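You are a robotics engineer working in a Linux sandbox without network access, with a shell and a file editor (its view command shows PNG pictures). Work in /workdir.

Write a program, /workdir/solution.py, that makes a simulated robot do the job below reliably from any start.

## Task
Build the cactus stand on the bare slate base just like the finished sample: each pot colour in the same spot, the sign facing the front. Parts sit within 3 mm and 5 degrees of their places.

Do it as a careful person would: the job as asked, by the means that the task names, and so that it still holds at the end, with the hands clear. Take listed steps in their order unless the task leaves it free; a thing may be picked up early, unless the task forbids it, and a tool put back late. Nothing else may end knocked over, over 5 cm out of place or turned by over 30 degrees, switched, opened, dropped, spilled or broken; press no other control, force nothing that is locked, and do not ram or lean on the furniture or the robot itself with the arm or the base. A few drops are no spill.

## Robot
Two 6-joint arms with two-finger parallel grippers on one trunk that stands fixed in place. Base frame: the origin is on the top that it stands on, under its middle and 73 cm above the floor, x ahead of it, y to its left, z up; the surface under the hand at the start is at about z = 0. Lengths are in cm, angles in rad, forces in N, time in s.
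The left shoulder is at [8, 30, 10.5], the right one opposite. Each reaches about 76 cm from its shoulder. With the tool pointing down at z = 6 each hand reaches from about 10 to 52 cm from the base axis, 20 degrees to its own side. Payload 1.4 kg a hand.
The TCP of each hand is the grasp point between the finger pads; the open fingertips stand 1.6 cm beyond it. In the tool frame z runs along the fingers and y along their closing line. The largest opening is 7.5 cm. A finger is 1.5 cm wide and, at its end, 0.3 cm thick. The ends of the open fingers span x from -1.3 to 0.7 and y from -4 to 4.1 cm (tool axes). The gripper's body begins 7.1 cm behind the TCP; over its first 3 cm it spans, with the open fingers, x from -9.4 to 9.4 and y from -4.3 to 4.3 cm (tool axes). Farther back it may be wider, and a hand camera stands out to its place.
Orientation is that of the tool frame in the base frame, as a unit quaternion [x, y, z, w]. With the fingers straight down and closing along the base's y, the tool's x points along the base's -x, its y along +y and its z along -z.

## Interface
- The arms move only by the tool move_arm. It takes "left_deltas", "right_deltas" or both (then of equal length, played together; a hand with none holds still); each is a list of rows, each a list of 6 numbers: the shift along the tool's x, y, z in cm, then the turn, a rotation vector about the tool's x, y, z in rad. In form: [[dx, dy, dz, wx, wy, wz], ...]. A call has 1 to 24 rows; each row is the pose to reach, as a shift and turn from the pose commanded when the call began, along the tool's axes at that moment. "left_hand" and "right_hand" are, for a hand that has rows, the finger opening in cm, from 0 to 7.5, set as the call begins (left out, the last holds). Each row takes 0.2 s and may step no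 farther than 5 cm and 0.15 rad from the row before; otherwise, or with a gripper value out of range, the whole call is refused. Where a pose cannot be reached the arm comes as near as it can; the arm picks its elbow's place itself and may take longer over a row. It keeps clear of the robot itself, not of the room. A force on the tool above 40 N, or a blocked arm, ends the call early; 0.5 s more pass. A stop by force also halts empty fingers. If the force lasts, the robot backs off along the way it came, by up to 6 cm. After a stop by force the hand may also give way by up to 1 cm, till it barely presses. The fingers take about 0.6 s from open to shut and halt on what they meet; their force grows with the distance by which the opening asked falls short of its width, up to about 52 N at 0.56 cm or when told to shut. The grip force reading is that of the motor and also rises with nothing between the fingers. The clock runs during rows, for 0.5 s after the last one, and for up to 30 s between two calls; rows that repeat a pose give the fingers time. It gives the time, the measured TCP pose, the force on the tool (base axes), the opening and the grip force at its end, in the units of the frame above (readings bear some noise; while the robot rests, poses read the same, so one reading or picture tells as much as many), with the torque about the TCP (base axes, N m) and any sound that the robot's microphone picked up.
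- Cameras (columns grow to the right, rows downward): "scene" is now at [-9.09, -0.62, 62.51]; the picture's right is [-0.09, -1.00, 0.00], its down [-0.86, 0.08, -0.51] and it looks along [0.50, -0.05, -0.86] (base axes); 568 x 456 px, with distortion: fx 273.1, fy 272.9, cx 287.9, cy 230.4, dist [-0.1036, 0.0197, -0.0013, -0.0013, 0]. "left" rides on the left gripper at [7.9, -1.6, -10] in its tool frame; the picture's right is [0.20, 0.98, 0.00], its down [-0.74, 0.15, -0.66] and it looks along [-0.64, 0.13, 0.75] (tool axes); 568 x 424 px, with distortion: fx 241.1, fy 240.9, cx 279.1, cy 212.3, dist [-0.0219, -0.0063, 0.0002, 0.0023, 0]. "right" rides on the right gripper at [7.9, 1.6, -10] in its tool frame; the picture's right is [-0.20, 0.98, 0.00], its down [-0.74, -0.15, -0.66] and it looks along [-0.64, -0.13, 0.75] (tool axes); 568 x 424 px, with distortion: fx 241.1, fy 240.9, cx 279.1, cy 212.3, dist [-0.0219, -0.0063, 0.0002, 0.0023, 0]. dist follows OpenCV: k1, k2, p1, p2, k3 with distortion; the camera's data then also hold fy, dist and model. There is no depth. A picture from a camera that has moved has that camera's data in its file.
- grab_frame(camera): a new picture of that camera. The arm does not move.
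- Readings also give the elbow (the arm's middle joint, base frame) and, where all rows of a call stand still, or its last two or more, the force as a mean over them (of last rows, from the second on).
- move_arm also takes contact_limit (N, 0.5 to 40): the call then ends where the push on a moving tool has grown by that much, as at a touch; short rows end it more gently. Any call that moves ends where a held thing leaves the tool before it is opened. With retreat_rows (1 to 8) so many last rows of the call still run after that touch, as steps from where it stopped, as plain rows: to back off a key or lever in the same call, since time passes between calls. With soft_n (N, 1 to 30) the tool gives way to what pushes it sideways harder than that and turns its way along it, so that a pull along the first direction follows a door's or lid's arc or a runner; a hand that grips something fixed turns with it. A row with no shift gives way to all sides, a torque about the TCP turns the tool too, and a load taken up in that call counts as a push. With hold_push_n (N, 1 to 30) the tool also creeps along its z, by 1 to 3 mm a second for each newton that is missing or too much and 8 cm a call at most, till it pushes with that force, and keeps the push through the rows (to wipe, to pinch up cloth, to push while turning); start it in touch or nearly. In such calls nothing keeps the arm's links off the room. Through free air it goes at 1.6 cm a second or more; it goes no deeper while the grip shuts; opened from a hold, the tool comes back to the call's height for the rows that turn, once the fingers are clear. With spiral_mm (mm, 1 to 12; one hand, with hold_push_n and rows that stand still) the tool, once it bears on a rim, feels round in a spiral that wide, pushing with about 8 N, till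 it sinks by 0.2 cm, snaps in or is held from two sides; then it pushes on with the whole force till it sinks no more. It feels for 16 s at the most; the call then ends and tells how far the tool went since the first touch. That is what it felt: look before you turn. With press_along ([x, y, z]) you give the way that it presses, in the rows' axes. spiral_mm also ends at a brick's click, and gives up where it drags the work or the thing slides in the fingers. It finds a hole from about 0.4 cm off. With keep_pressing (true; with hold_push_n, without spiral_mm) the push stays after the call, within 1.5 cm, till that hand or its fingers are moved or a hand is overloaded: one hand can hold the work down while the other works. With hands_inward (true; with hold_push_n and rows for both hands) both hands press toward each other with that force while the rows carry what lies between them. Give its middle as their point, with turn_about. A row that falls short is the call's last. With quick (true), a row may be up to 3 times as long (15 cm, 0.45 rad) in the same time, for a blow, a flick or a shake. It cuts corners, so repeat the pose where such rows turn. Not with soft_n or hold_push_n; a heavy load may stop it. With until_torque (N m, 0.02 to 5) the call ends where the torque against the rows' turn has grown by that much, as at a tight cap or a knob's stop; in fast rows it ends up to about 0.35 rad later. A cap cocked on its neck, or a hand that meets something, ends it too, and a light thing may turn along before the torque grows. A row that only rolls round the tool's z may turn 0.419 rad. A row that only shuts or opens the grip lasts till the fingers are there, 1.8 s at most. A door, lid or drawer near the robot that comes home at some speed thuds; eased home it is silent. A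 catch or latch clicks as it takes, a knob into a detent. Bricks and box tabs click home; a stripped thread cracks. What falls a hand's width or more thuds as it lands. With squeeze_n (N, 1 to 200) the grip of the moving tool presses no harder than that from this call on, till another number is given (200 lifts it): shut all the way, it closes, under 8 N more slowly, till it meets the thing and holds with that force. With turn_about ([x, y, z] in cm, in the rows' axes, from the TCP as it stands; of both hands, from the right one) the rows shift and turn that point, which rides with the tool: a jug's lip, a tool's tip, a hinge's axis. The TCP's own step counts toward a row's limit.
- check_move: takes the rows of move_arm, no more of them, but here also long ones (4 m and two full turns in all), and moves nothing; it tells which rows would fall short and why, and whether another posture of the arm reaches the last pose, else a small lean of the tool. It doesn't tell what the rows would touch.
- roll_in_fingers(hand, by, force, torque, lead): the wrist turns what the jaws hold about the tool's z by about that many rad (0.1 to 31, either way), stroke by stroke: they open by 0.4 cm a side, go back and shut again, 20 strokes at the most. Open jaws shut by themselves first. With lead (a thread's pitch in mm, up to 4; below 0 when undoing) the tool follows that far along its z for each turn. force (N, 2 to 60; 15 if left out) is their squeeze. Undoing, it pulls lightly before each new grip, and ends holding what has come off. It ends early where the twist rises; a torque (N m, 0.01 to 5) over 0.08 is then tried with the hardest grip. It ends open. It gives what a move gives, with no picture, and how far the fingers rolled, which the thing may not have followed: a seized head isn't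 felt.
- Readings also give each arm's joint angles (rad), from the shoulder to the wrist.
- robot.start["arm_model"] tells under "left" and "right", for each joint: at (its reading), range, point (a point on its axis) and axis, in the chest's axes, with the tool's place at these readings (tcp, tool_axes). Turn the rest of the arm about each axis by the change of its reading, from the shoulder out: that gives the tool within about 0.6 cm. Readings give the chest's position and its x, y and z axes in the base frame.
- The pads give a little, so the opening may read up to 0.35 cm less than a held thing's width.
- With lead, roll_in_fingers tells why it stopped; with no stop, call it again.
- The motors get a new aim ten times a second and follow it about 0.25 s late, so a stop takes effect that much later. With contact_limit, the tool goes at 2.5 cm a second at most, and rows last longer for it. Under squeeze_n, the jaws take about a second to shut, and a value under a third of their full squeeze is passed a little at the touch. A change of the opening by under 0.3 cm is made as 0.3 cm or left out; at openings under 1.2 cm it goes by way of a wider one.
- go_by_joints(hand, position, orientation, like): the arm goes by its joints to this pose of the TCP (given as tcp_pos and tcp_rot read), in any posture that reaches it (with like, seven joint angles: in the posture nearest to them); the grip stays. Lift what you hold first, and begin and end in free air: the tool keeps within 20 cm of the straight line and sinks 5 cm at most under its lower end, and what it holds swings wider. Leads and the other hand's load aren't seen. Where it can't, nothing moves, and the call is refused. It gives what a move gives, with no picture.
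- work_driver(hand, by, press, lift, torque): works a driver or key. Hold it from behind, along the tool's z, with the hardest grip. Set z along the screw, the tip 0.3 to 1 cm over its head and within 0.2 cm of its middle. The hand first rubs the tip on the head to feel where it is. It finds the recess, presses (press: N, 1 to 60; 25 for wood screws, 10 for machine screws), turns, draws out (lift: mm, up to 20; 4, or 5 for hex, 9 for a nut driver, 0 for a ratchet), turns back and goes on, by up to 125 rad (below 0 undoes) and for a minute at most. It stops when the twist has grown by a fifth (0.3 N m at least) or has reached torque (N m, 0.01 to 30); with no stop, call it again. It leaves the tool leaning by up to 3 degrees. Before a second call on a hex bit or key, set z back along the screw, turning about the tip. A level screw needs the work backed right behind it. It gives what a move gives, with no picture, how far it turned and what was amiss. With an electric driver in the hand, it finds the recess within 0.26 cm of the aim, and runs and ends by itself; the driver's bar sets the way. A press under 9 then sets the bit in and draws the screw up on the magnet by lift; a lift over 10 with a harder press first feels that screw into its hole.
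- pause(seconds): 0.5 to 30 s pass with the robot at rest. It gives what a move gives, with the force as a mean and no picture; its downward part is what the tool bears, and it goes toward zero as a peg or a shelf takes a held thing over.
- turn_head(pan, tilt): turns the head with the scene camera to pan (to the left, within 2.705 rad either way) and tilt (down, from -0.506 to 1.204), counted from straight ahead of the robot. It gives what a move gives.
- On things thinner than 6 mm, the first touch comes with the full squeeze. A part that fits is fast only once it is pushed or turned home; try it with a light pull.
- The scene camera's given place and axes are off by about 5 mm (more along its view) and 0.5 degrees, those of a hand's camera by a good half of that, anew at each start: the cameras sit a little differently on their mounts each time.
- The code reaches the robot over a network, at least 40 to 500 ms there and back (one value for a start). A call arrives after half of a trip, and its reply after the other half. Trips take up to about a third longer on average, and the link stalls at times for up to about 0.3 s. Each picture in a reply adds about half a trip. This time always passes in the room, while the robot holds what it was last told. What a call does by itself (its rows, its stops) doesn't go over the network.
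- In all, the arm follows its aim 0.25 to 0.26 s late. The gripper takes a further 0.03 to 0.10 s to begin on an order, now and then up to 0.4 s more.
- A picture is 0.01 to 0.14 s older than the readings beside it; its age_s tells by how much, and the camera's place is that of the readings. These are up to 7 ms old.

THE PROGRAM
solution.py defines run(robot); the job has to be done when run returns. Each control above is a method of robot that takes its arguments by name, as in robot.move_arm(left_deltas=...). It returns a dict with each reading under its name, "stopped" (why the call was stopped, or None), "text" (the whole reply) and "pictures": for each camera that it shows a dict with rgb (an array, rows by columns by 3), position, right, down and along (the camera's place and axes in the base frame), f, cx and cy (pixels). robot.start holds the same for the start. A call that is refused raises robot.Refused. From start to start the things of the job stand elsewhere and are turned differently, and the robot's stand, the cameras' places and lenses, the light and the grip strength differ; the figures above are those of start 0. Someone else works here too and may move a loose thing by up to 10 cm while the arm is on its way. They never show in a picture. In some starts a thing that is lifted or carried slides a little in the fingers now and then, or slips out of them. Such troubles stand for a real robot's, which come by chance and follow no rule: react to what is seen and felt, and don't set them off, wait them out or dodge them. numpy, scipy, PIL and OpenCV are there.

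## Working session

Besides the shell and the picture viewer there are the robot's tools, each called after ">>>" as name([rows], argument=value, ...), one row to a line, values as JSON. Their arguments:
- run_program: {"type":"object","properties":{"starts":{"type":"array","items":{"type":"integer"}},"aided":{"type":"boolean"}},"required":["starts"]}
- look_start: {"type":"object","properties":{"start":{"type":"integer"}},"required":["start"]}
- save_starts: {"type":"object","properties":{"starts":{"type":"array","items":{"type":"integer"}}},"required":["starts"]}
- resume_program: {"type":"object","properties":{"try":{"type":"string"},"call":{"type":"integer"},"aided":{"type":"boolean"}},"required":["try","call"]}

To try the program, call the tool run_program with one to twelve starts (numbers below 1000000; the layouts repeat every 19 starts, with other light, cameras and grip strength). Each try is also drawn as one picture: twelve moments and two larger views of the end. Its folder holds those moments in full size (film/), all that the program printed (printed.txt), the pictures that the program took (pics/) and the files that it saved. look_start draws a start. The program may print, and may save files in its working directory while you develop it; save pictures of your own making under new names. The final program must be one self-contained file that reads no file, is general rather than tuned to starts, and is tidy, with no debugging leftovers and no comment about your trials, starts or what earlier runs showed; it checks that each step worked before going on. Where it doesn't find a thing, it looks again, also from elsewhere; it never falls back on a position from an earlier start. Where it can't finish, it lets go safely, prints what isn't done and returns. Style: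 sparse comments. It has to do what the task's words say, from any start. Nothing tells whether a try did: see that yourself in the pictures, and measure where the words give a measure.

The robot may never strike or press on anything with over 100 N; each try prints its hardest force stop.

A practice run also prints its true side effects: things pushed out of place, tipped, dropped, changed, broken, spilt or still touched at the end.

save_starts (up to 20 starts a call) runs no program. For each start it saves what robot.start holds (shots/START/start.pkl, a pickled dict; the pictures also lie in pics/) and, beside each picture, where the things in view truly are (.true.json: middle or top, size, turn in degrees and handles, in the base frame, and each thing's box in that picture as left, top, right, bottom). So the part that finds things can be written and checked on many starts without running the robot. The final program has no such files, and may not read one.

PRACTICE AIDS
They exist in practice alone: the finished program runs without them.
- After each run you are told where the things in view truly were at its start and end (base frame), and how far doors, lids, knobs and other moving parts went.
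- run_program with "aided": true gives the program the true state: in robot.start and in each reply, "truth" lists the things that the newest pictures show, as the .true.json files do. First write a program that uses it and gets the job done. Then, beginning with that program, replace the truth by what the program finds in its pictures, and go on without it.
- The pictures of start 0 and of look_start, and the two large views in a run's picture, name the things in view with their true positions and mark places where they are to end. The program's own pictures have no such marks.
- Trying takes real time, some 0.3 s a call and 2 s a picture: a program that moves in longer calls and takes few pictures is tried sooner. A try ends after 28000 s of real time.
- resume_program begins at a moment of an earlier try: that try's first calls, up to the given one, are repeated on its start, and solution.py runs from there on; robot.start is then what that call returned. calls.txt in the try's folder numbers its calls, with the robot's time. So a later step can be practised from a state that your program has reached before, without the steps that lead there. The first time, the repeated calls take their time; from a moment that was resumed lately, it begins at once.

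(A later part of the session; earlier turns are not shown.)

```bash
cd /workdir && wc -l src/*.py && cat src/k_job.py
```

```text
    93 src/a_geom.py
   236 src/b_shapes.py
   309 src/c_vision.py
   121 src/c_visionz.py
   250 src/d_arm.py
   122 src/e_room.py
    56 src/f_calib.py
    21 src/g_note.py
   124 src/h_bench.py
   218 src/i_survey.py
   136 src/j_place.py
   479 src/k_job.py
  2165 total


# ---------------------------------------------------------------- taking and placing

class Kind:
    """How a kind of part is held and put in place."""

    def __init__(self, shape, across, width, opening, tip, leans, rims, entry, reach, take, put, squeeze):
        self.shape, self.across, self.width, self.opening, self.tip = shape, across, width, opening, np.array(tip)
        self.leans, self.rims, self.entry, self.reach = leans, rims, np.array(entry, float), np.array(reach)
        self.take, self.put, self.squeeze, self.lift = take, put, squeeze, rims[0] + 0.6
        self.room, self.firm = (0.7, 4) if shape is POT else (1.2, 9)
        self.hover = np.array({BOARD: (-1.3, 0, 1.2), POT: (-0.8, 0, 1.5)}.get(shape, (0, 0, 1.5))) + rims[0] * EZ
        self.edge_on = width < 1

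    def grasps(self):
        """Poses of the tool in the part's frame, each with a cost and an opening, the best first."""
        spots = {BOARD: [(cost + tight, y * EY, self.opening - 0.5 * tight) for tight in (0, 1.8)
                         for cost, y in ((0, 0), (1.1, 1.8), (1.1, -1.8), (7, 4.5), (7, -4.5))],
                 SIGN: [(0.6 * abs(y), y * EY, self.opening) for y in (0, 2, -2, 4, -4)],
                 POT: [(0, 0.22 * EZ, self.opening), (2, (0.3, 0, 0.15), 3.0), (2, (-0.3, 0, 0.1), 3.0)]}
        found = []
        for rank, lean in enumerate(np.array(self.leans) * DEG):
            for yaw in (0,) if self.across == 1 else (np.pi / 2, -np.pi / 2):
                axes = tool_axes(yaw, lean)
                for cost, aside, opening in spots.get(self.shape, [(0, 0, self.opening)]):
                    tip = self.tip + aside + 0.55 * abs(np.sin(lean)) * (self.shape is not POT) * EZ
                    found.append((cost + 0.3 * min(rank, 7), pose(tip - 1.6 * axes[:, 2], axes), opening))
        return sorted(found, key=lambda f: f[0])

    def fills(self, opening):
        return -0.25 < opening - self.width < 0.2

    def held(self, load, loose, depth):
        """How well a load's pose is known: tightly along the closing line, to depth along the line of sight."""
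        axis, pinch = np.arange(3) == self.across, self.tip + 0.6 * EZ
        shift, turn = (0.02, 0.2) if self.edge_on else (0.05, 1.0)
        cov = np.linalg.inv(spread(np.where(axis, shift, 0.12 * loose), np.where(axis, 1.5 * loose, turn)))
        sight = unit((pinch - inv(load.T)[:3, 3]) * ~axis)
        cov[:3, :3] += (depth ** 2 - (0.12 * loose) ** 2) * np.outer(sight, sight)
        lever = np.eye(6)
        lever[:3, 3:] = np.cross(np.eye(3), pinch)
        return np.linalg.inv(lever @ cov @ lever.T)

    def pinched(self, within):
        """The part's pose in the tool's frame once the fingers have centred and squared it."""
        closing = within[:3, self.across] * np.sign(within[1, self.across])
        tip = apply(within, self.tip)
        return pose(tip * [1, 0, 1], rot(np.cross(closing, EY))) @ pose(-tip) @ within


KINDS = {
    PANEL: Kind(PANEL, 1, 0.4, 2.4, (0.6, 0, 3.4), (20, 27, 13, 34, 41), [TONGUE], (0, 0, -TONGUE), (0, 3),
                (0.25, 0.1, 0.25, 1.2, 1.5, 1.2), (0.045, 0.04, 0.15, 1.2, 0.7, 0.4), 200),
    BOARD: Kind(BOARD, 0, 3.0, 4.6, (0, 0, 0.14), (14, 20, 7, 26, 0, 33, -8, 40, 47), [TAB], (0, 0, 0), (5, 0),
                (0.2, 0.3, 0.06, 1.5, 1.0, 2.0), (0.05, 0.04, 0.15, 0.7, 1.2, 0.35), 200),
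    SIGN: Kind(SIGN, 0, 0.4, 2.0, (0, 0, 1.1), (20, 26, 14, 32, 38, 46), [FORK + NOTCH, FORK], (0, 0, 0), (5, 0),
               (0.1, 0.25, 0.15, 1.2, 1.2, 1.2), (0.05, 0.04, 0.15, 0.7, 1.2, 0.35), 200),
    POT: Kind(POT, 1, 2.0, 3.8, (0, 0, 1.2), (24, 19, 29, 14, 35, 8, 42, 0, 47, -8, -16, -27), [POCKET], (0, 0, 0),
              (0, 0), (0.1, 0.12, 0.12, 1.5, 1.5, 6), (0.06, 0.06, 0.12, 1.5, 1.5, 6), 20),
}


Plan = collections.namedtuple("Plan", "cost arm grasp opening start turn")


def backed(T, span, back=1.0):
    """The tool's pose drawn up and back by span."""
    return shifted(T, span * unit(EZ - back * (T[:3, 2] - T[2, 2] * EZ) / (1 - T[2, 2])))


class Job(Survey):
    def __init__(self, robot):
        super().__init__(robot)
        self.failed, self.attempt, self.workplace = [], None, None

    def seat(self, place):
        """Where the part for this place belongs, by the parts that bear it."""
        what, *at = place
        if what == "panel":
            return nudge(self.base.T, [SLOT_X, at[0] * SLOT_Y, BASE_TOP, 0, 0, 0])
        if what == "pot":
            board = self.built["board", at[0]].T
            side = at[1] * np.sign(board[:3, 1] @ self.base.T[:3, 1])
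            return pose(apply(board, (0, side * POCKET_Y, BOARD_TOP - POCKET)), self.base.T[:3, :3])
        x, z, up = (STEP_X[at[0]], STEP_Z[at[0]], TAB) if what == "board" else \
            (POST_X, POST_Z - FORK - NOTCH, FORK + NOTCH)
        left, right = (apply(self.built["panel", side].T, (x, 0, z + up)) for side in (1, -1))
        upright = self.base.T[:3, 2]
        ahead = unit(np.cross(left - right, upright))
        return pose((left + right) / 2 - up * upright, frame(ahead, np.cross(upright, ahead), upright))

    def stance(self, arm, goal, part, opening):
        """Cost of taking or leaving a part with the tool at goal; infinite if it can't be done."""
        kind, q, worst = KINDS[part.shape], None, 9
        cost = 0.02 * max(0, np.linalg.norm(goal[:2, 3] - arm.points[0, :2]) - 35)
        for T in (T for a, T in self.failed if a is arm):
            cost += 3 * np.exp(-np.sum((gap(goal, T) * [1, 1, 1, 6, 6, 6]) ** 2) / 8)
        for rise in (0, kind.lift):
            q, off = arm.solve(shifted(goal, rise * EZ), q)
            own = own_room(arm, q, opening)
            if off > 0.05 or own < 0.05:
                return np.inf
            spare = np.minimum(q - arm.limits[:, 0], arm.limits[:, 1] - q)
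            cost += 1.5 * (np.maximum(0, 1 - spare / 0.15) ** 2).sum() + 2 * max(0, 1 - q[2] / 0.8)
            cost += max(0, 1 - own / 2.5) ** 2 + 4 * max(0, 1 - own) ** 2
            worst = min(worst, distance(arm_points(arm, q, opening, None), self.obstacles(part)))
        return np.inf if worst < 0.15 else cost + 4 * max(0, 1 - worst / kind.room) ** 2

    def stand_off(self, arm, goal, span, opening):
        """Joint angles that put the hand about span away from a pose, with room round it."""
        found = []
        for rank, (part, back) in enumerate(itertools.product((1, 0.7, 0.45), (1, 0, -0.6))):
            q, off = arm.solve(backed(goal, part * span, back))
            if off < 0.25 * span:
                room = clearance(arm, q, self.obstacles(), opening)
                found.append((min(room, 0.1 * span) - 0.02 * rank, q))
        room, q = max(found, key=lambda f: f[0], default=(-1, None))
        if room < -0.1:
            raise Blocked(f"no room for the {arm.name} hand")
        return q

    def plan(self, part, start, seat, limit=np.inf):
        """The best way to bring a part from one pose to another; None if each costs more than limit."""
        def cheapest(T, turns, price, budget):
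            found = (np.inf, 0)
            for turn in sorted(turns, key=abs):
                if price * abs(turn) < min(budget, found[0]):
                    cost = self.stance(arm, T @ flat_pose(0, 0, turn) @ grasp, part, opening)
                    found = min(found, (cost + price * abs(turn), turn))
            return found

        best, pot = None, part.shape is POT
        for (cost, grasp, opening), arm in itertools.product(KINDS[part.shape].grasps(), self.arms):
            if pot:
                away = start[:3, 3] - arm.points[0]
                start = flat_pose(*start[:2, 3], np.arctan2(away[1], away[0]), start[2, 3])
            turns = np.arange(-120, 121, 10) * DEG if pot else [0, np.pi] if part.shape is BOARD else [0]
            ends = [0] if not pot else turns[::2] if seat[2, 3] < 1 else np.arange(-30, 31, 15) * DEG
            put, turn = cheapest(seat, ends, 1.0, limit - cost)
            if cost + put >= limit:
                continue
            take, spin = cheapest(start, turns, 0.5 * pot, limit - cost - put)
            if cost + put + take < limit:
                limit = cost + put + take
                best = Plan(limit, arm, grasp, opening, start @ flat_pose(0, 0, spin), turn)
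        return best

    def watch_part(self, arm, part, doubt, need=None):
< truncated lines 208-251 >
...     within = inv(arm.tool) @ part.T
        arm.grip(0, squeeze_n=kind.squeeze)
        note("grip", arm, w=arm.width, e=gap(inv(grasp), within) * [1, 1, 1, 57, 57, 57], f=arm.force)  #DEBUG
        if not kind.fills(arm.width):
            arm.grip(plan.opening)
            arm.glide(backed(arm.tool, 2.5))
            raise Trouble(f"the {part.name} wasn't gripped")
        del self.things[part.name]
        arm.load = Body(part.shape, inv(arm.mount) @ kind.pinched(within), rides=True, name=part.name)
        arm.load.tint, arm.taken = part.tint, (part.T, arm.load.T)
        arm.glide(shifted(arm.tool, kind.lift * EZ), 0.5)
        self.watch_load(arm, arm.picture())

    def watch_load(self, arm, view):
        """Finds the part in the fingers, as far as the hand's own camera can tell."""
        load, kind = arm.load, KINDS[arm.load.shape]
        if not kind.fills(arm.width):
            raise Trouble(f"the {load.name} has slipped out")
        before = inv(arm.mount) @ kind.pinched(arm.mount @ load.T)
        others, best = [arm.fingers()] + list(self.things.values()), (0.4, before)
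        for loose, tries, bar in ((0.1, 0, 0),) if kind.edge_on else ((1, 0, 0), (5, 5, 0.12)):
            if best[0] < 0.72:
                load.T = before.copy()
                info = kind.held(load, loose, 0.02 if load.shape is POT else 0.12 * loose)
                score = search(view, [load], others, info, False, 0.72, tries, 40)
                best = max(best, (score - bar, load.T), key=lambda b: b[0])
        load.T = best[1]
        note("load", arm, view, [load], score=best[0], loose=loose, d=gap(before, load.T) * [1, 1, 1, 57, 57, 57], n=load.shown, w=arm.width)  #DEBUG

    def frame_parts(self):
        return [self.base] + [b for b in self.built.values() if b.shape is not POT]

    def find_stand(self, view, hiders, doubt):
        """Moves the view to where it must be to show the stand so."""
        told, parts = view.T.copy(), self.frame_parts()
        others = hiders + [b for b in self.things.values() if b not in parts]
        info = spread(0.12 + 0.4 * doubt, 0.3 + 0.7 * doubt)
        score = search(view, parts, others, info, True, 0.75, 5, 32 if doubt > 0.5 else 14)
        if score > 0.55:
            for b in parts[1:]:
                b.info = spread(0.02, [0.6 if b.shape is PANEL else 0.1, 0.1, 0.15]) if b.shape is not BOARD else \
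                    spread([0.03, 0.05, 0.02], 0.2)
            fit(view, parts, others, info, (4, 3, 2), told)
            for b in parts:
                b.info = None
        self.score = score  #DEBUG
        return score > 0.55

    def watch_stand(self, arm, doubt, view=None):
        """Finds the stand, and the part in the hand, in one picture."""
        view = view or arm.picture()
        if arm.load:
            self.watch_load(arm, view)
        told = arm.tool @ arm.mount
        before = self.base.T  #DEBUG
        view.T = told.copy()
        found = self.find_stand(view, [arm.fingers()] + [arm.load] * bool(arm.load), doubt)
        if found:
            shift = told @ inv(view.T)
            for b in [self.base, *self.built.values()]:
                b.T = shift @ b.T
        view.T = told
        note("stand", arm, view, self.frame_parts(), score=self.score, d=gap(before, self.base.T) * [1, 1, 1, 57, 57, 57], sd=np.sqrt(np.diag(view.cov))[:3],  #DEBUG
             lean=[gap(self.base.T, b.T)[3] / DEG for b in self.frame_parts() if b.shape is PANEL])  #DEBUG
        return found

    def held(self, arm, doubt=0.0):
        """The part in the hand as a thing in the room; doubt is 1 until it has been seen from the side."""
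        load, kind = arm.load, KINDS[arm.load.shape]
        info = kind.held(load, 1 + 0.7 * doubt, 0.15 + 0.45 * doubt) if kind.edge_on else \
            kind.held(load, 0.4, 0.12 + 0.25 * doubt)
        return Body(load.shape, arm.tool @ arm.mount @ load.T, info, name=load.name)

    def watch_aside(self, arm, doubt):
        """The other hand's camera tells how far the part is from this hand's camera."""
        helper, part = self.other(arm), self.held(arm, doubt)
        view, hiders = helper.picture(), [helper.fingers(), arm.as_body()]
        if not self.find_stand(view, hiders + [part], 1.0):
            note("aside fails", helper, view, [part] + self.frame_parts(), s2=self.score)  #DEBUG
            return False
        before, info, found = part.T, part.info, []
        for along in (0, 1.3, -1.3, 2.6, -2.6) if doubt and part.shape is SIGN else (0,):
            part.T = before @ pose(along * EY)
            score = search(view, [part], hiders + list(self.things.values()), info, False, 0.85,
                           8 if doubt and not along else 3)
            found.append((score - 0.03 * abs(along), part.T))
        score, part.T = max(found, key=lambda f: f[0])
        note("aside", helper, view, [part] + self.frame_parts(), score=score, s2=self.score, d=gap(before, part.T) * [1, 1, 1, 57, 57, 57], sd=np.sqrt(np.diag(part.cov))[:3], n=part.shown)  #DEBUG
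        if score > 0.55:
            arm.load.T = inv(arm.tool @ arm.mount) @ part.T
        return score > 0.55

    def lower(self, arm, T):
        """Sets the part in the hand down at a pose on the table, or back into its slot."""
        def goal(rise):
            return shifted(T @ inv(arm.mount @ arm.load.T), rise * EZ)

        kind = KINDS[arm.load.shape]
        self.travel(arm, arm.solve(goal(kind.lift + 1))[0], 1.0)
        self.watch_load(arm, arm.picture())
        if arm.line(goal(0)) is None:
            arm.load.T = arm.taken[1]
        rise, tolerance = (kind.lift, kind.put) if kind.edge_on else (0.35, (0.4, 0.4, 0.2, 1.5, 1.5, 5))
        arm.glide(goal(rise + 0.15), 0.6)
        arm.settle(goal(rise), T, tolerance, 3)
        arm.send([q + arm.bearing(T[:3, 3], 1.5) for q in arm.line(goal(0), pace=0.2) or [arm.q]])
        self.let_go(arm, T)

    def let_go(self, arm, T, place=None):
        part = self.things[arm.load.name] = Body(arm.load.shape, T, name=arm.load.name)
        part.tint = arm.load.tint
        if place:
            self.built[place] = part
        arm.send([arm.motor - 0.7 * (part.shape is POT) * arm.bearing(T[:3, 3], 0)])
        arm.grip(KINDS[part.shape].width + 1.2)
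        arm.load = None
        arm.glide(backed(arm.tool, 1.0), 0.5)
        self.travel(arm, self.stand_off(arm, arm.tool, 3.0, arm.width), 0.3)

    def put_back(self, arm):
        origin, within = arm.taken
        if KINDS[arm.load.shape].edge_on:
            arm.load.T = within
        self.lower(arm, origin)

    def relay(self, part, place):
        """Moves a part to a spot from which it can be brought to its place."""
        points = load_points(part.shape)
        spots = [flat_pose(x, y, yaw) for x in np.arange(18, 40, 3.0) for y in np.arange(-36, 18, 3.0)
                 for yaw in ((0,) if part.shape is POT else (0, 0.7, -0.7))]
        spots = [T for T in spots if self.workplace.find_simplex(apply(T, points)[:, :2]).min() >= 0 and
                 distance(np.c_[apply(T, points), np.zeros(len(points))], self.obstacles(part)) > 2.5]
        spots.sort(key=lambda T: apart(T, part.T) + apart(T, self.base.T) - T[0, 3])
        spots = (T for T in spots[:40:2] if self.plan(part, T, self.seat(place), 3))
        plans = [(self.plan(part, part.T, T), T) for T in itertools.islice(spots, 3)]
        plans = sorted((p for p in plans if p[0]), key=lambda p: p[0].cost)
        if not plans or KINDS[part.shape].edge_on:
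            raise Trouble(f"no way to take the {part.name}")
        plan, T = plans[0]
        note(f"relay {part.name}", plan.arm, cost=plan.cost, opening=plan.opening, z=plan.grasp[:3, 2], to=T[:2, 3])  #DEBUG
        self.take(part, plan)
        self.lower(plan.arm, T @ flat_pose(0, 0, plan.turn))

    def candidates(self, place):
        """The parts that would do for a place, in the order to try them."""
        def effort(board):
            plan = self.plan(board, board.T, self.seat(("board", 2)))
            return plan.cost if plan else 99

        if place[0] == "pot":
            return [self.pot_for(place)]
        if place[0] == "board":
            boards = self.loose(BOARD)
            return sorted(boards, key=effort, reverse=True) if len(boards) > 1 else boards
        return sorted(self.loose(PANEL if place[0] == "panel" else SIGN), key=lambda b: -b.T[1, 3])

    def fetch(self, place):
        """Takes a part for the place; gives the arm, and the turn that the part is to have there."""
        for attempt in range(7):
            parts = self.candidates(place)
            if not parts:
                raise Trouble(f"no {place[0]} can be found")
            try:
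                if KINDS[parts[0].shape].edge_on and not parts[0].studied:
                    self.study(parts[0])
                for part in parts:
                    plan = self.plan(part, part.T, self.seat(place), 7 if part.shape in (POT, BOARD) else np.inf)
                    if plan:
                        note(f"plan {place} {part.name}", plan.arm, cost=plan.cost, lean=np.arccos(-plan.grasp[2, 2]) / DEG, turn=plan.turn / DEG)  #DEBUG
                        self.take(part, plan)
                        return plan.arm, plan.turn
                if attempt and parts[0].studied or attempt > 1:
                    self.relay(parts[0], place)
                else:
                    self.study(parts[0])
            except Blocked:
                note("BLOCKED")  #DEBUG
                if any(arm.load for arm in self.arms):
                    raise
                self.failed.append(self.attempt)
        raise Trouble(f"no way to bring a {place[0]}")

    def seen_seated(self, arm, places, doubted):
        """Those of the places whose parts this hand's camera shows sitting in them."""
        view, good = arm.picture(), []
        for place in places if self.watch_stand(arm, 0.6, view) else ():
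            part = self.built[place]
            seen = Body(part.shape, part.T.copy(), name=part.name)
            others = [arm.fingers()] + [b for b in self.things.values() if b is not part]
            turns = {POT: (2, 2, 0.01), SIGN: (2, 0.2, 1)}.get(part.shape, (2, 2, 1))
            score = search(view, [seen], others, spread(0.15, turns), False, 0.75, 2, 14)
            off = gap(part.T, seen.T)
            if score > (0.67 if doubted and part.shape is POT else 0.55) and \
                    np.linalg.norm(off[:3] / [0.55, 0.55, 0.32]) < 1 and np.linalg.norm(off[3:]) < 4 * DEG:
                good.append(place)
            note("placed " + part.name, arm, view, [seen], ok=place in good, score=score, d=off * [1, 1, 1, 57, 57, 57], n=seen.shown)  #DEBUG
        return good

    def confirm(self, places, arm=None):
        """Looks, from several sides if need be, whether parts sit in their places; any that doesn't is loose again."""
        tried = []
        for looks in range(4):
            arm = arm or self.look_over([self.built[place] for place in places], (20, 25, 30), tried)
            if not arm:
                break
            good = self.seen_seated(arm, places, looks > 0)
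            places, arm = [place for place in places if place not in good], None
            if not places:
                return
        names = [self.built.pop(place).name for place in places]
        raise Trouble(f"not seen in its place: {', '.join(names)}")

    def recover(self):
        """Frees the hands after a step that failed, and looks over the table again."""
        for arm in self.arms:
            load = arm.load
            if load and not KINDS[load.shape].fills(arm.width):
                arm.load = None
                if KINDS[load.shape].edge_on:
                    self.things[load.name] = Body(load.shape, arm.taken[0], name=load.name)
            elif load and not KINDS[load.shape].edge_on:
                self.put_back(arm)
        self.survey("base", "boards", "pots")

    def fill(self, place):
        for attempt in range(8):
            try:
                if attempt:
                    self.recover()
                if place in self.built:
                    return self.confirm([place])
                arm, turn = next(((arm, 0) for arm in self.arms if arm.load), None) or self.fetch(place)
                return Placing(self, arm, place, turn).run()
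            except (Trouble, self.robot.Refused) as trouble:
                note(f"TROUBLE {trouble}")  #DEBUG
                snapshot(self, "trouble")  #DEBUG
                print(f"{describe(place)}: {trouble}")
                self.failed += [self.attempt] * bool(self.attempt)
                self.attempt = None
        raise Trouble(f"the {describe(place)} couldn't be put in its place")

    def calibrate_arms(self):
        for arm in self.arms:
            self.find("base")
            if arm not in self.calibrated:
                if not (self.calibrate(arm) and self.base_stayed()):
                    del self.things["base"]
                    raise Trouble(f"the {arm.name} hand's camera doesn't find the base where it was")
                self.calibrated.append(arm)

    def prepare(self):
        for step in (self.clear_view, lambda: self.find("base", "rack", "sample"), self.calibrate_arms,
                     lambda: self.find("holder", "boards"), self.read_sample, self.inspect_pots,
                     lambda: self.study(*self.racked), lambda: self.study(self.things["sign"], self.things["holder"])):
            for left in (3, 2, 1, 0):
                try:
                    step()
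                    break
                except (Trouble, self.robot.Refused) as trouble:
                    if not left:
                        raise
                    note(f"TROUBLE {trouble}")  #DEBUG
                    print(f"Trying again: {trouble}")
        corners = np.vstack([apply(b.T, b.shape.corners)[:, :2] for b in self.things.values()])
        self.workplace = Delaunay(corners)

    def build(self):
        for _ in range(3):
            for place in PLACES:
                if place not in self.built:
                    snapshot(self, "_".join(map(str, place)))  #DEBUG
                    self.fill(place)
            snapshot(self, "end")  #DEBUG
            try:
                return self.confirm(POT_PLACES + [("sign",)])
            except Trouble as trouble:
                print(trouble)

    def finish(self):
        """Puts back what is still held, parks the arms and tells what isn't done."""
        for arm in sorted(self.arms, key=lambda arm: not arm.load) * 3:
            with contextlib.suppress(Trouble, self.robot.Refused):
                if arm.load and KINDS[arm.load.shape].fills(arm.width):
                    self.put_back(arm)
                self.park(arm)
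        missing = [describe(place) for place in PLACES if place not in self.built]
        print(f"Not done: {', '.join(missing)}." if missing else "The stand is built.")
```

```bash
cd /workdir && sed -n 140,195p src/k_job.py; cat src/j_place.py
```

```text
            put, turn = cheapest(seat, ends, 1.0, limit - cost)
            if cost + put >= limit:
                continue
            take, spin = cheapest(start, turns, 0.5 * pot, limit - cost - put)
            if cost + put + take < limit:
                limit = cost + put + take
                best = Plan(limit, arm, grasp, opening, start @ flat_pose(0, 0, spin), turn)
        return best

    def watch_part(self, arm, part, doubt, need=None):
        """Finds a loose part near where it should be; doubt is 1 for a first look."""
        view = arm.picture()
        before, others = part.T.copy(), [arm.fingers()] + [b for b in self.things.values() if b is not part]
        turn = 0.01 if part.shape is POT else 0.3 + 3 * doubt
        tilt = 0.1 if part.shape is POT else 0.5
        lean = 0.5 + 1.5 * doubt if part.shape is PANEL else tilt
        along = 0.1 + (0.15 if part.shape is SIGN and part.studied else 0.6) * doubt
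        info = spread([0.1 + 0.6 * doubt, along, 0.1 + 0.15 * doubt], [lean, tilt, turn])
        need = need or (0.4 if KINDS[part.shape].edge_on else 0.5)
        score = search(view, [part], others, info, False, need + 0.25, *((6, 40) if doubt > 0.5 else (1, 14)))
        note("part " + part.name, arm, view, [part], score=score, d=gap(before, part.T) * [1, 1, 1, 57, 57, 57], n=part.shown)  #DEBUG
        if score < need:
            part.T = before
        return score >= need

    def study(self, part, *mates):
        """Looks at a part from where its pose shows best; its mates stand fixed to it."""
        tried, before = [], part.T
        for _ in range(3):
            arm = self.look_over([part], (20, 26), tried)
            part.studied = bool(arm) and self.watch_part(arm, part, 1.0, 0.6)
            if part.studied:
                shift = flat_pose(*part.T[:2, 3], yaw_of(part.T)) @ inv(flat_pose(*before[:2, 3], yaw_of(before)))
                for b in mates:
                    b.T, b.studied = shift @ b.T, True
                return

    def take(self, part, plan):
        kind, arm, grasp, part.T = KINDS[part.shape], plan.arm, plan.grasp, plan.start
        self.attempt = (arm, part.T @ grasp)
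        for span, doubt in ((7.0, 0.45 if part.studied and kind.edge_on else 1.0), (2.5, 0.15)):
            self.travel(arm, self.stand_off(arm, part.T @ grasp, span, plan.opening), 0.3 * span - 0.25, plan.opening)
            if not self.watch_part(arm, part, doubt):
                part.tint, part.studied, part.missed = None, False, part.missed + 1
                self.empty.append((part.shape, part.T))
                raise Trouble(f"the {part.name} isn't where it was")
        tip = pose(apply(part.T, kind.tip), part.T[:3, :3])
        for span in (1.4, 0.3) if plan.opening < kind.opening else (0.3,):
            arm.glide(backed(part.T @ grasp, span + 0.1), 0.8)
            arm.settle(backed(part.T @ grasp, span), tip, np.array(kind.take) * [1, 1, 3, 1, 1, 1], 4)
            self.watch_part(arm, part, 0.05)
        if arm.settle(part.T @ grasp, tip, kind.take) > 3.5:
            raise Trouble(f"the fingers don't get round the {part.name}")
        within = inv(arm.tool) @ part.T
        arm.grip(0, squeeze_n=kind.squeeze)
        note("grip", arm, w=arm.width, e=gap(inv(grasp), within) * [1, 1, 1, 57, 57, 57], f=arm.force)  #DEBUG


# ---------------------------------------------------------------- putting a part in its place

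class Placing:
    def __init__(self, job, arm, place, turn):
        self.job, self.arm, self.place, self.turn = job, arm, place, turn
        self.kind = KINDS[arm.load.shape]
        self.helped, self.doubt, self.tried = False, 1.0, []

    def seat(self, rise=0.0):
        return self.job.seat(self.place) @ flat_pose(0, 0, self.turn, rise)

    def goal(self, rise):
        """The tool's pose with the part so far above its seat."""
        return self.seat(rise) @ inv(self.arm.mount @ self.arm.load.T)

    def hover(self):
        """The tool's pose with the part above its seat and well before the next step."""
        return shifted(self.goal(0), self.job.base.T[:3, :3] @ self.kind.hover)

    def entry(self, rise=0.0):
        return self.seat(rise) @ pose(self.kind.entry)

    def error(self):
        """Where the part's leading end is, from its seat."""
        return gap(self.entry(), self.job.held(self.arm).T @ pose(self.kind.entry))

    def look(self, doubt=0.1):
        job, arm = self.job, self.arm
        if not job.watch_stand(arm, doubt) and not job.watch_stand(arm, 1.0):
            raise Trouble("the stand isn't where it was")
        if self.helped:
            self.doubt = 0.0 if job.watch_aside(arm, self.doubt) else 1.0

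    def call_helper(self):
        """Has the other hand look on from the side, from another place each time."""
        job, arm = self.job, self.arm
        if arm.load.shape is not BOARD:
            self.helped |= job.turn_to(job.other(arm), [job.held(arm, 1), job.base], (19, 24, 30, 36), self.tried)
            self.doubt = 0.0 if self.helped and job.watch_aside(arm, 1.0) else 1.0

    def above(self, rim, rise):
        """The pose from which the shoulder alone brings the part down onto a rim."""
        q = self.arm.solve(self.goal(rim), self.arm.q)[0]
        q[1] += rise / self.arm.levers(self.entry(rim)[:3, 3])[1]
        return self.arm.tool_at(q)

    def tell(self, tag):  #DEBUG
        note(tag, self.arm, e=self.error() * [1, 1, 1, 57, 57, 57], f=self.arm.force)  #DEBUG

    def check_room(self):
        """A part that has shifted in the fingers may need the hand where there is no room for it."""
        arm = self.arm
        q, off = arm.solve(self.goal(0), arm.q)
        if off > 0.25 or distance(arm_points(arm, q, arm.width, None), self.job.obstacles()) < -0.15:
            raise Trouble(f"the {arm.load.name} has shifted in the fingers")

    def align(self, rim):
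        arm, tolerance = self.arm, np.array(self.kind.put)
        self.check_room()
        arm.glide(self.above(rim, 0.35), 0.7)
        for _ in range(3):
            self.look()
            self.check_room()
            if self.error()[2] > rim + 1.1:
                arm.glide(shifted(arm.tool, 0.6 * EZ), 0.4)
                arm.glide(self.hover(), 0.7)
                return False
            if arm.settle(self.above(rim, 0.25), self.entry(rim), 1.3 * tolerance, 0) < 1:
                return True
            left = arm.settle(self.above(rim, 0.25), self.entry(rim), tolerance)
        return left < 4

    def tap(self, rim):
        """Lets the part down onto a rim, ever more firmly; true if it goes past."""
        arm, point = self.arm, self.entry(rim)[:3, 3]
        q = arm.motor.copy()
        q[1] -= (self.error()[2] - rim + 0.15 * (self.kind.shape is POT)) / arm.levers(point)[1]
        for forces in [f for f in ((0, 1.5), (3, 4), (5.5, 7)) if f[1] <= self.kind.firm]:
            arm.send([q + arm.bearing(point, force) for force in forces])
            self.tell("tap")  #DEBUG
            if self.error()[2] < rim - 0.22 - 0.025 * forces[1]:
                return True
        return False

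    def press(self):
        """Pushes the part home; true if it is seen to sit there."""
        arm, kind, point = self.arm, self.kind, self.entry()[:3, 3]
        for force, slack in ((0.45 * kind.firm, 0.2), (kind.firm, min(0.4, 0.45 * kind.rims[-1]))):
            path = arm.line(self.goal(0), pace=0.3)
            if path is None:
                return False
            arm.send([q + arm.bearing(point, f) for q, f in zip(path, np.linspace(1, force, len(path)))])
            self.look()
            self.tell("press")  #DEBUG
            e = self.error()
            if e[2] + np.abs(e[3:5]) @ kind.reach < slack:
                return True
        return False

    def rise_to(self, height):
        if self.error()[2] < height - 0.25:
            self.arm.glide(shifted(self.arm.tool, (height - self.error()[2]) * EZ), 0.4)

    def insert(self):
        rims = self.kind.rims
        for attempt in range(12):
            self.rise_to(rims[0] + 0.35)
            if attempt % 4 == 0:
                self.call_helper()
            if not attempt:  #DEBUG
                snapshot(self.job, "hover", P=self)  #DEBUG
            aligned = self.align(rims[0])
            self.tell("aligned")  #DEBUG
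            past = aligned and self.tap(rims[0])
            if past and len(rims) > 1:
                rims = rims[1:]
            elif past and self.press():
                return
            else:
                rims = [rim for rim in self.kind.rims if self.error()[2] > rim - 0.45] or self.kind.rims[-1:]
        raise Trouble(f"the {self.arm.load.name} doesn't go in")

    def run(self):
        job, arm = self.job, self.arm
        job.attempt = (arm, self.goal(0))
        job.travel(arm, arm.solve(self.hover())[0])
        self.look(1.0)
        try:
            self.insert()
        except Trouble:
            self.rise_to(self.kind.lift)
            raise
        job.let_go(arm, self.seat(), self.place)
        job.confirm([self.place], arm)
```

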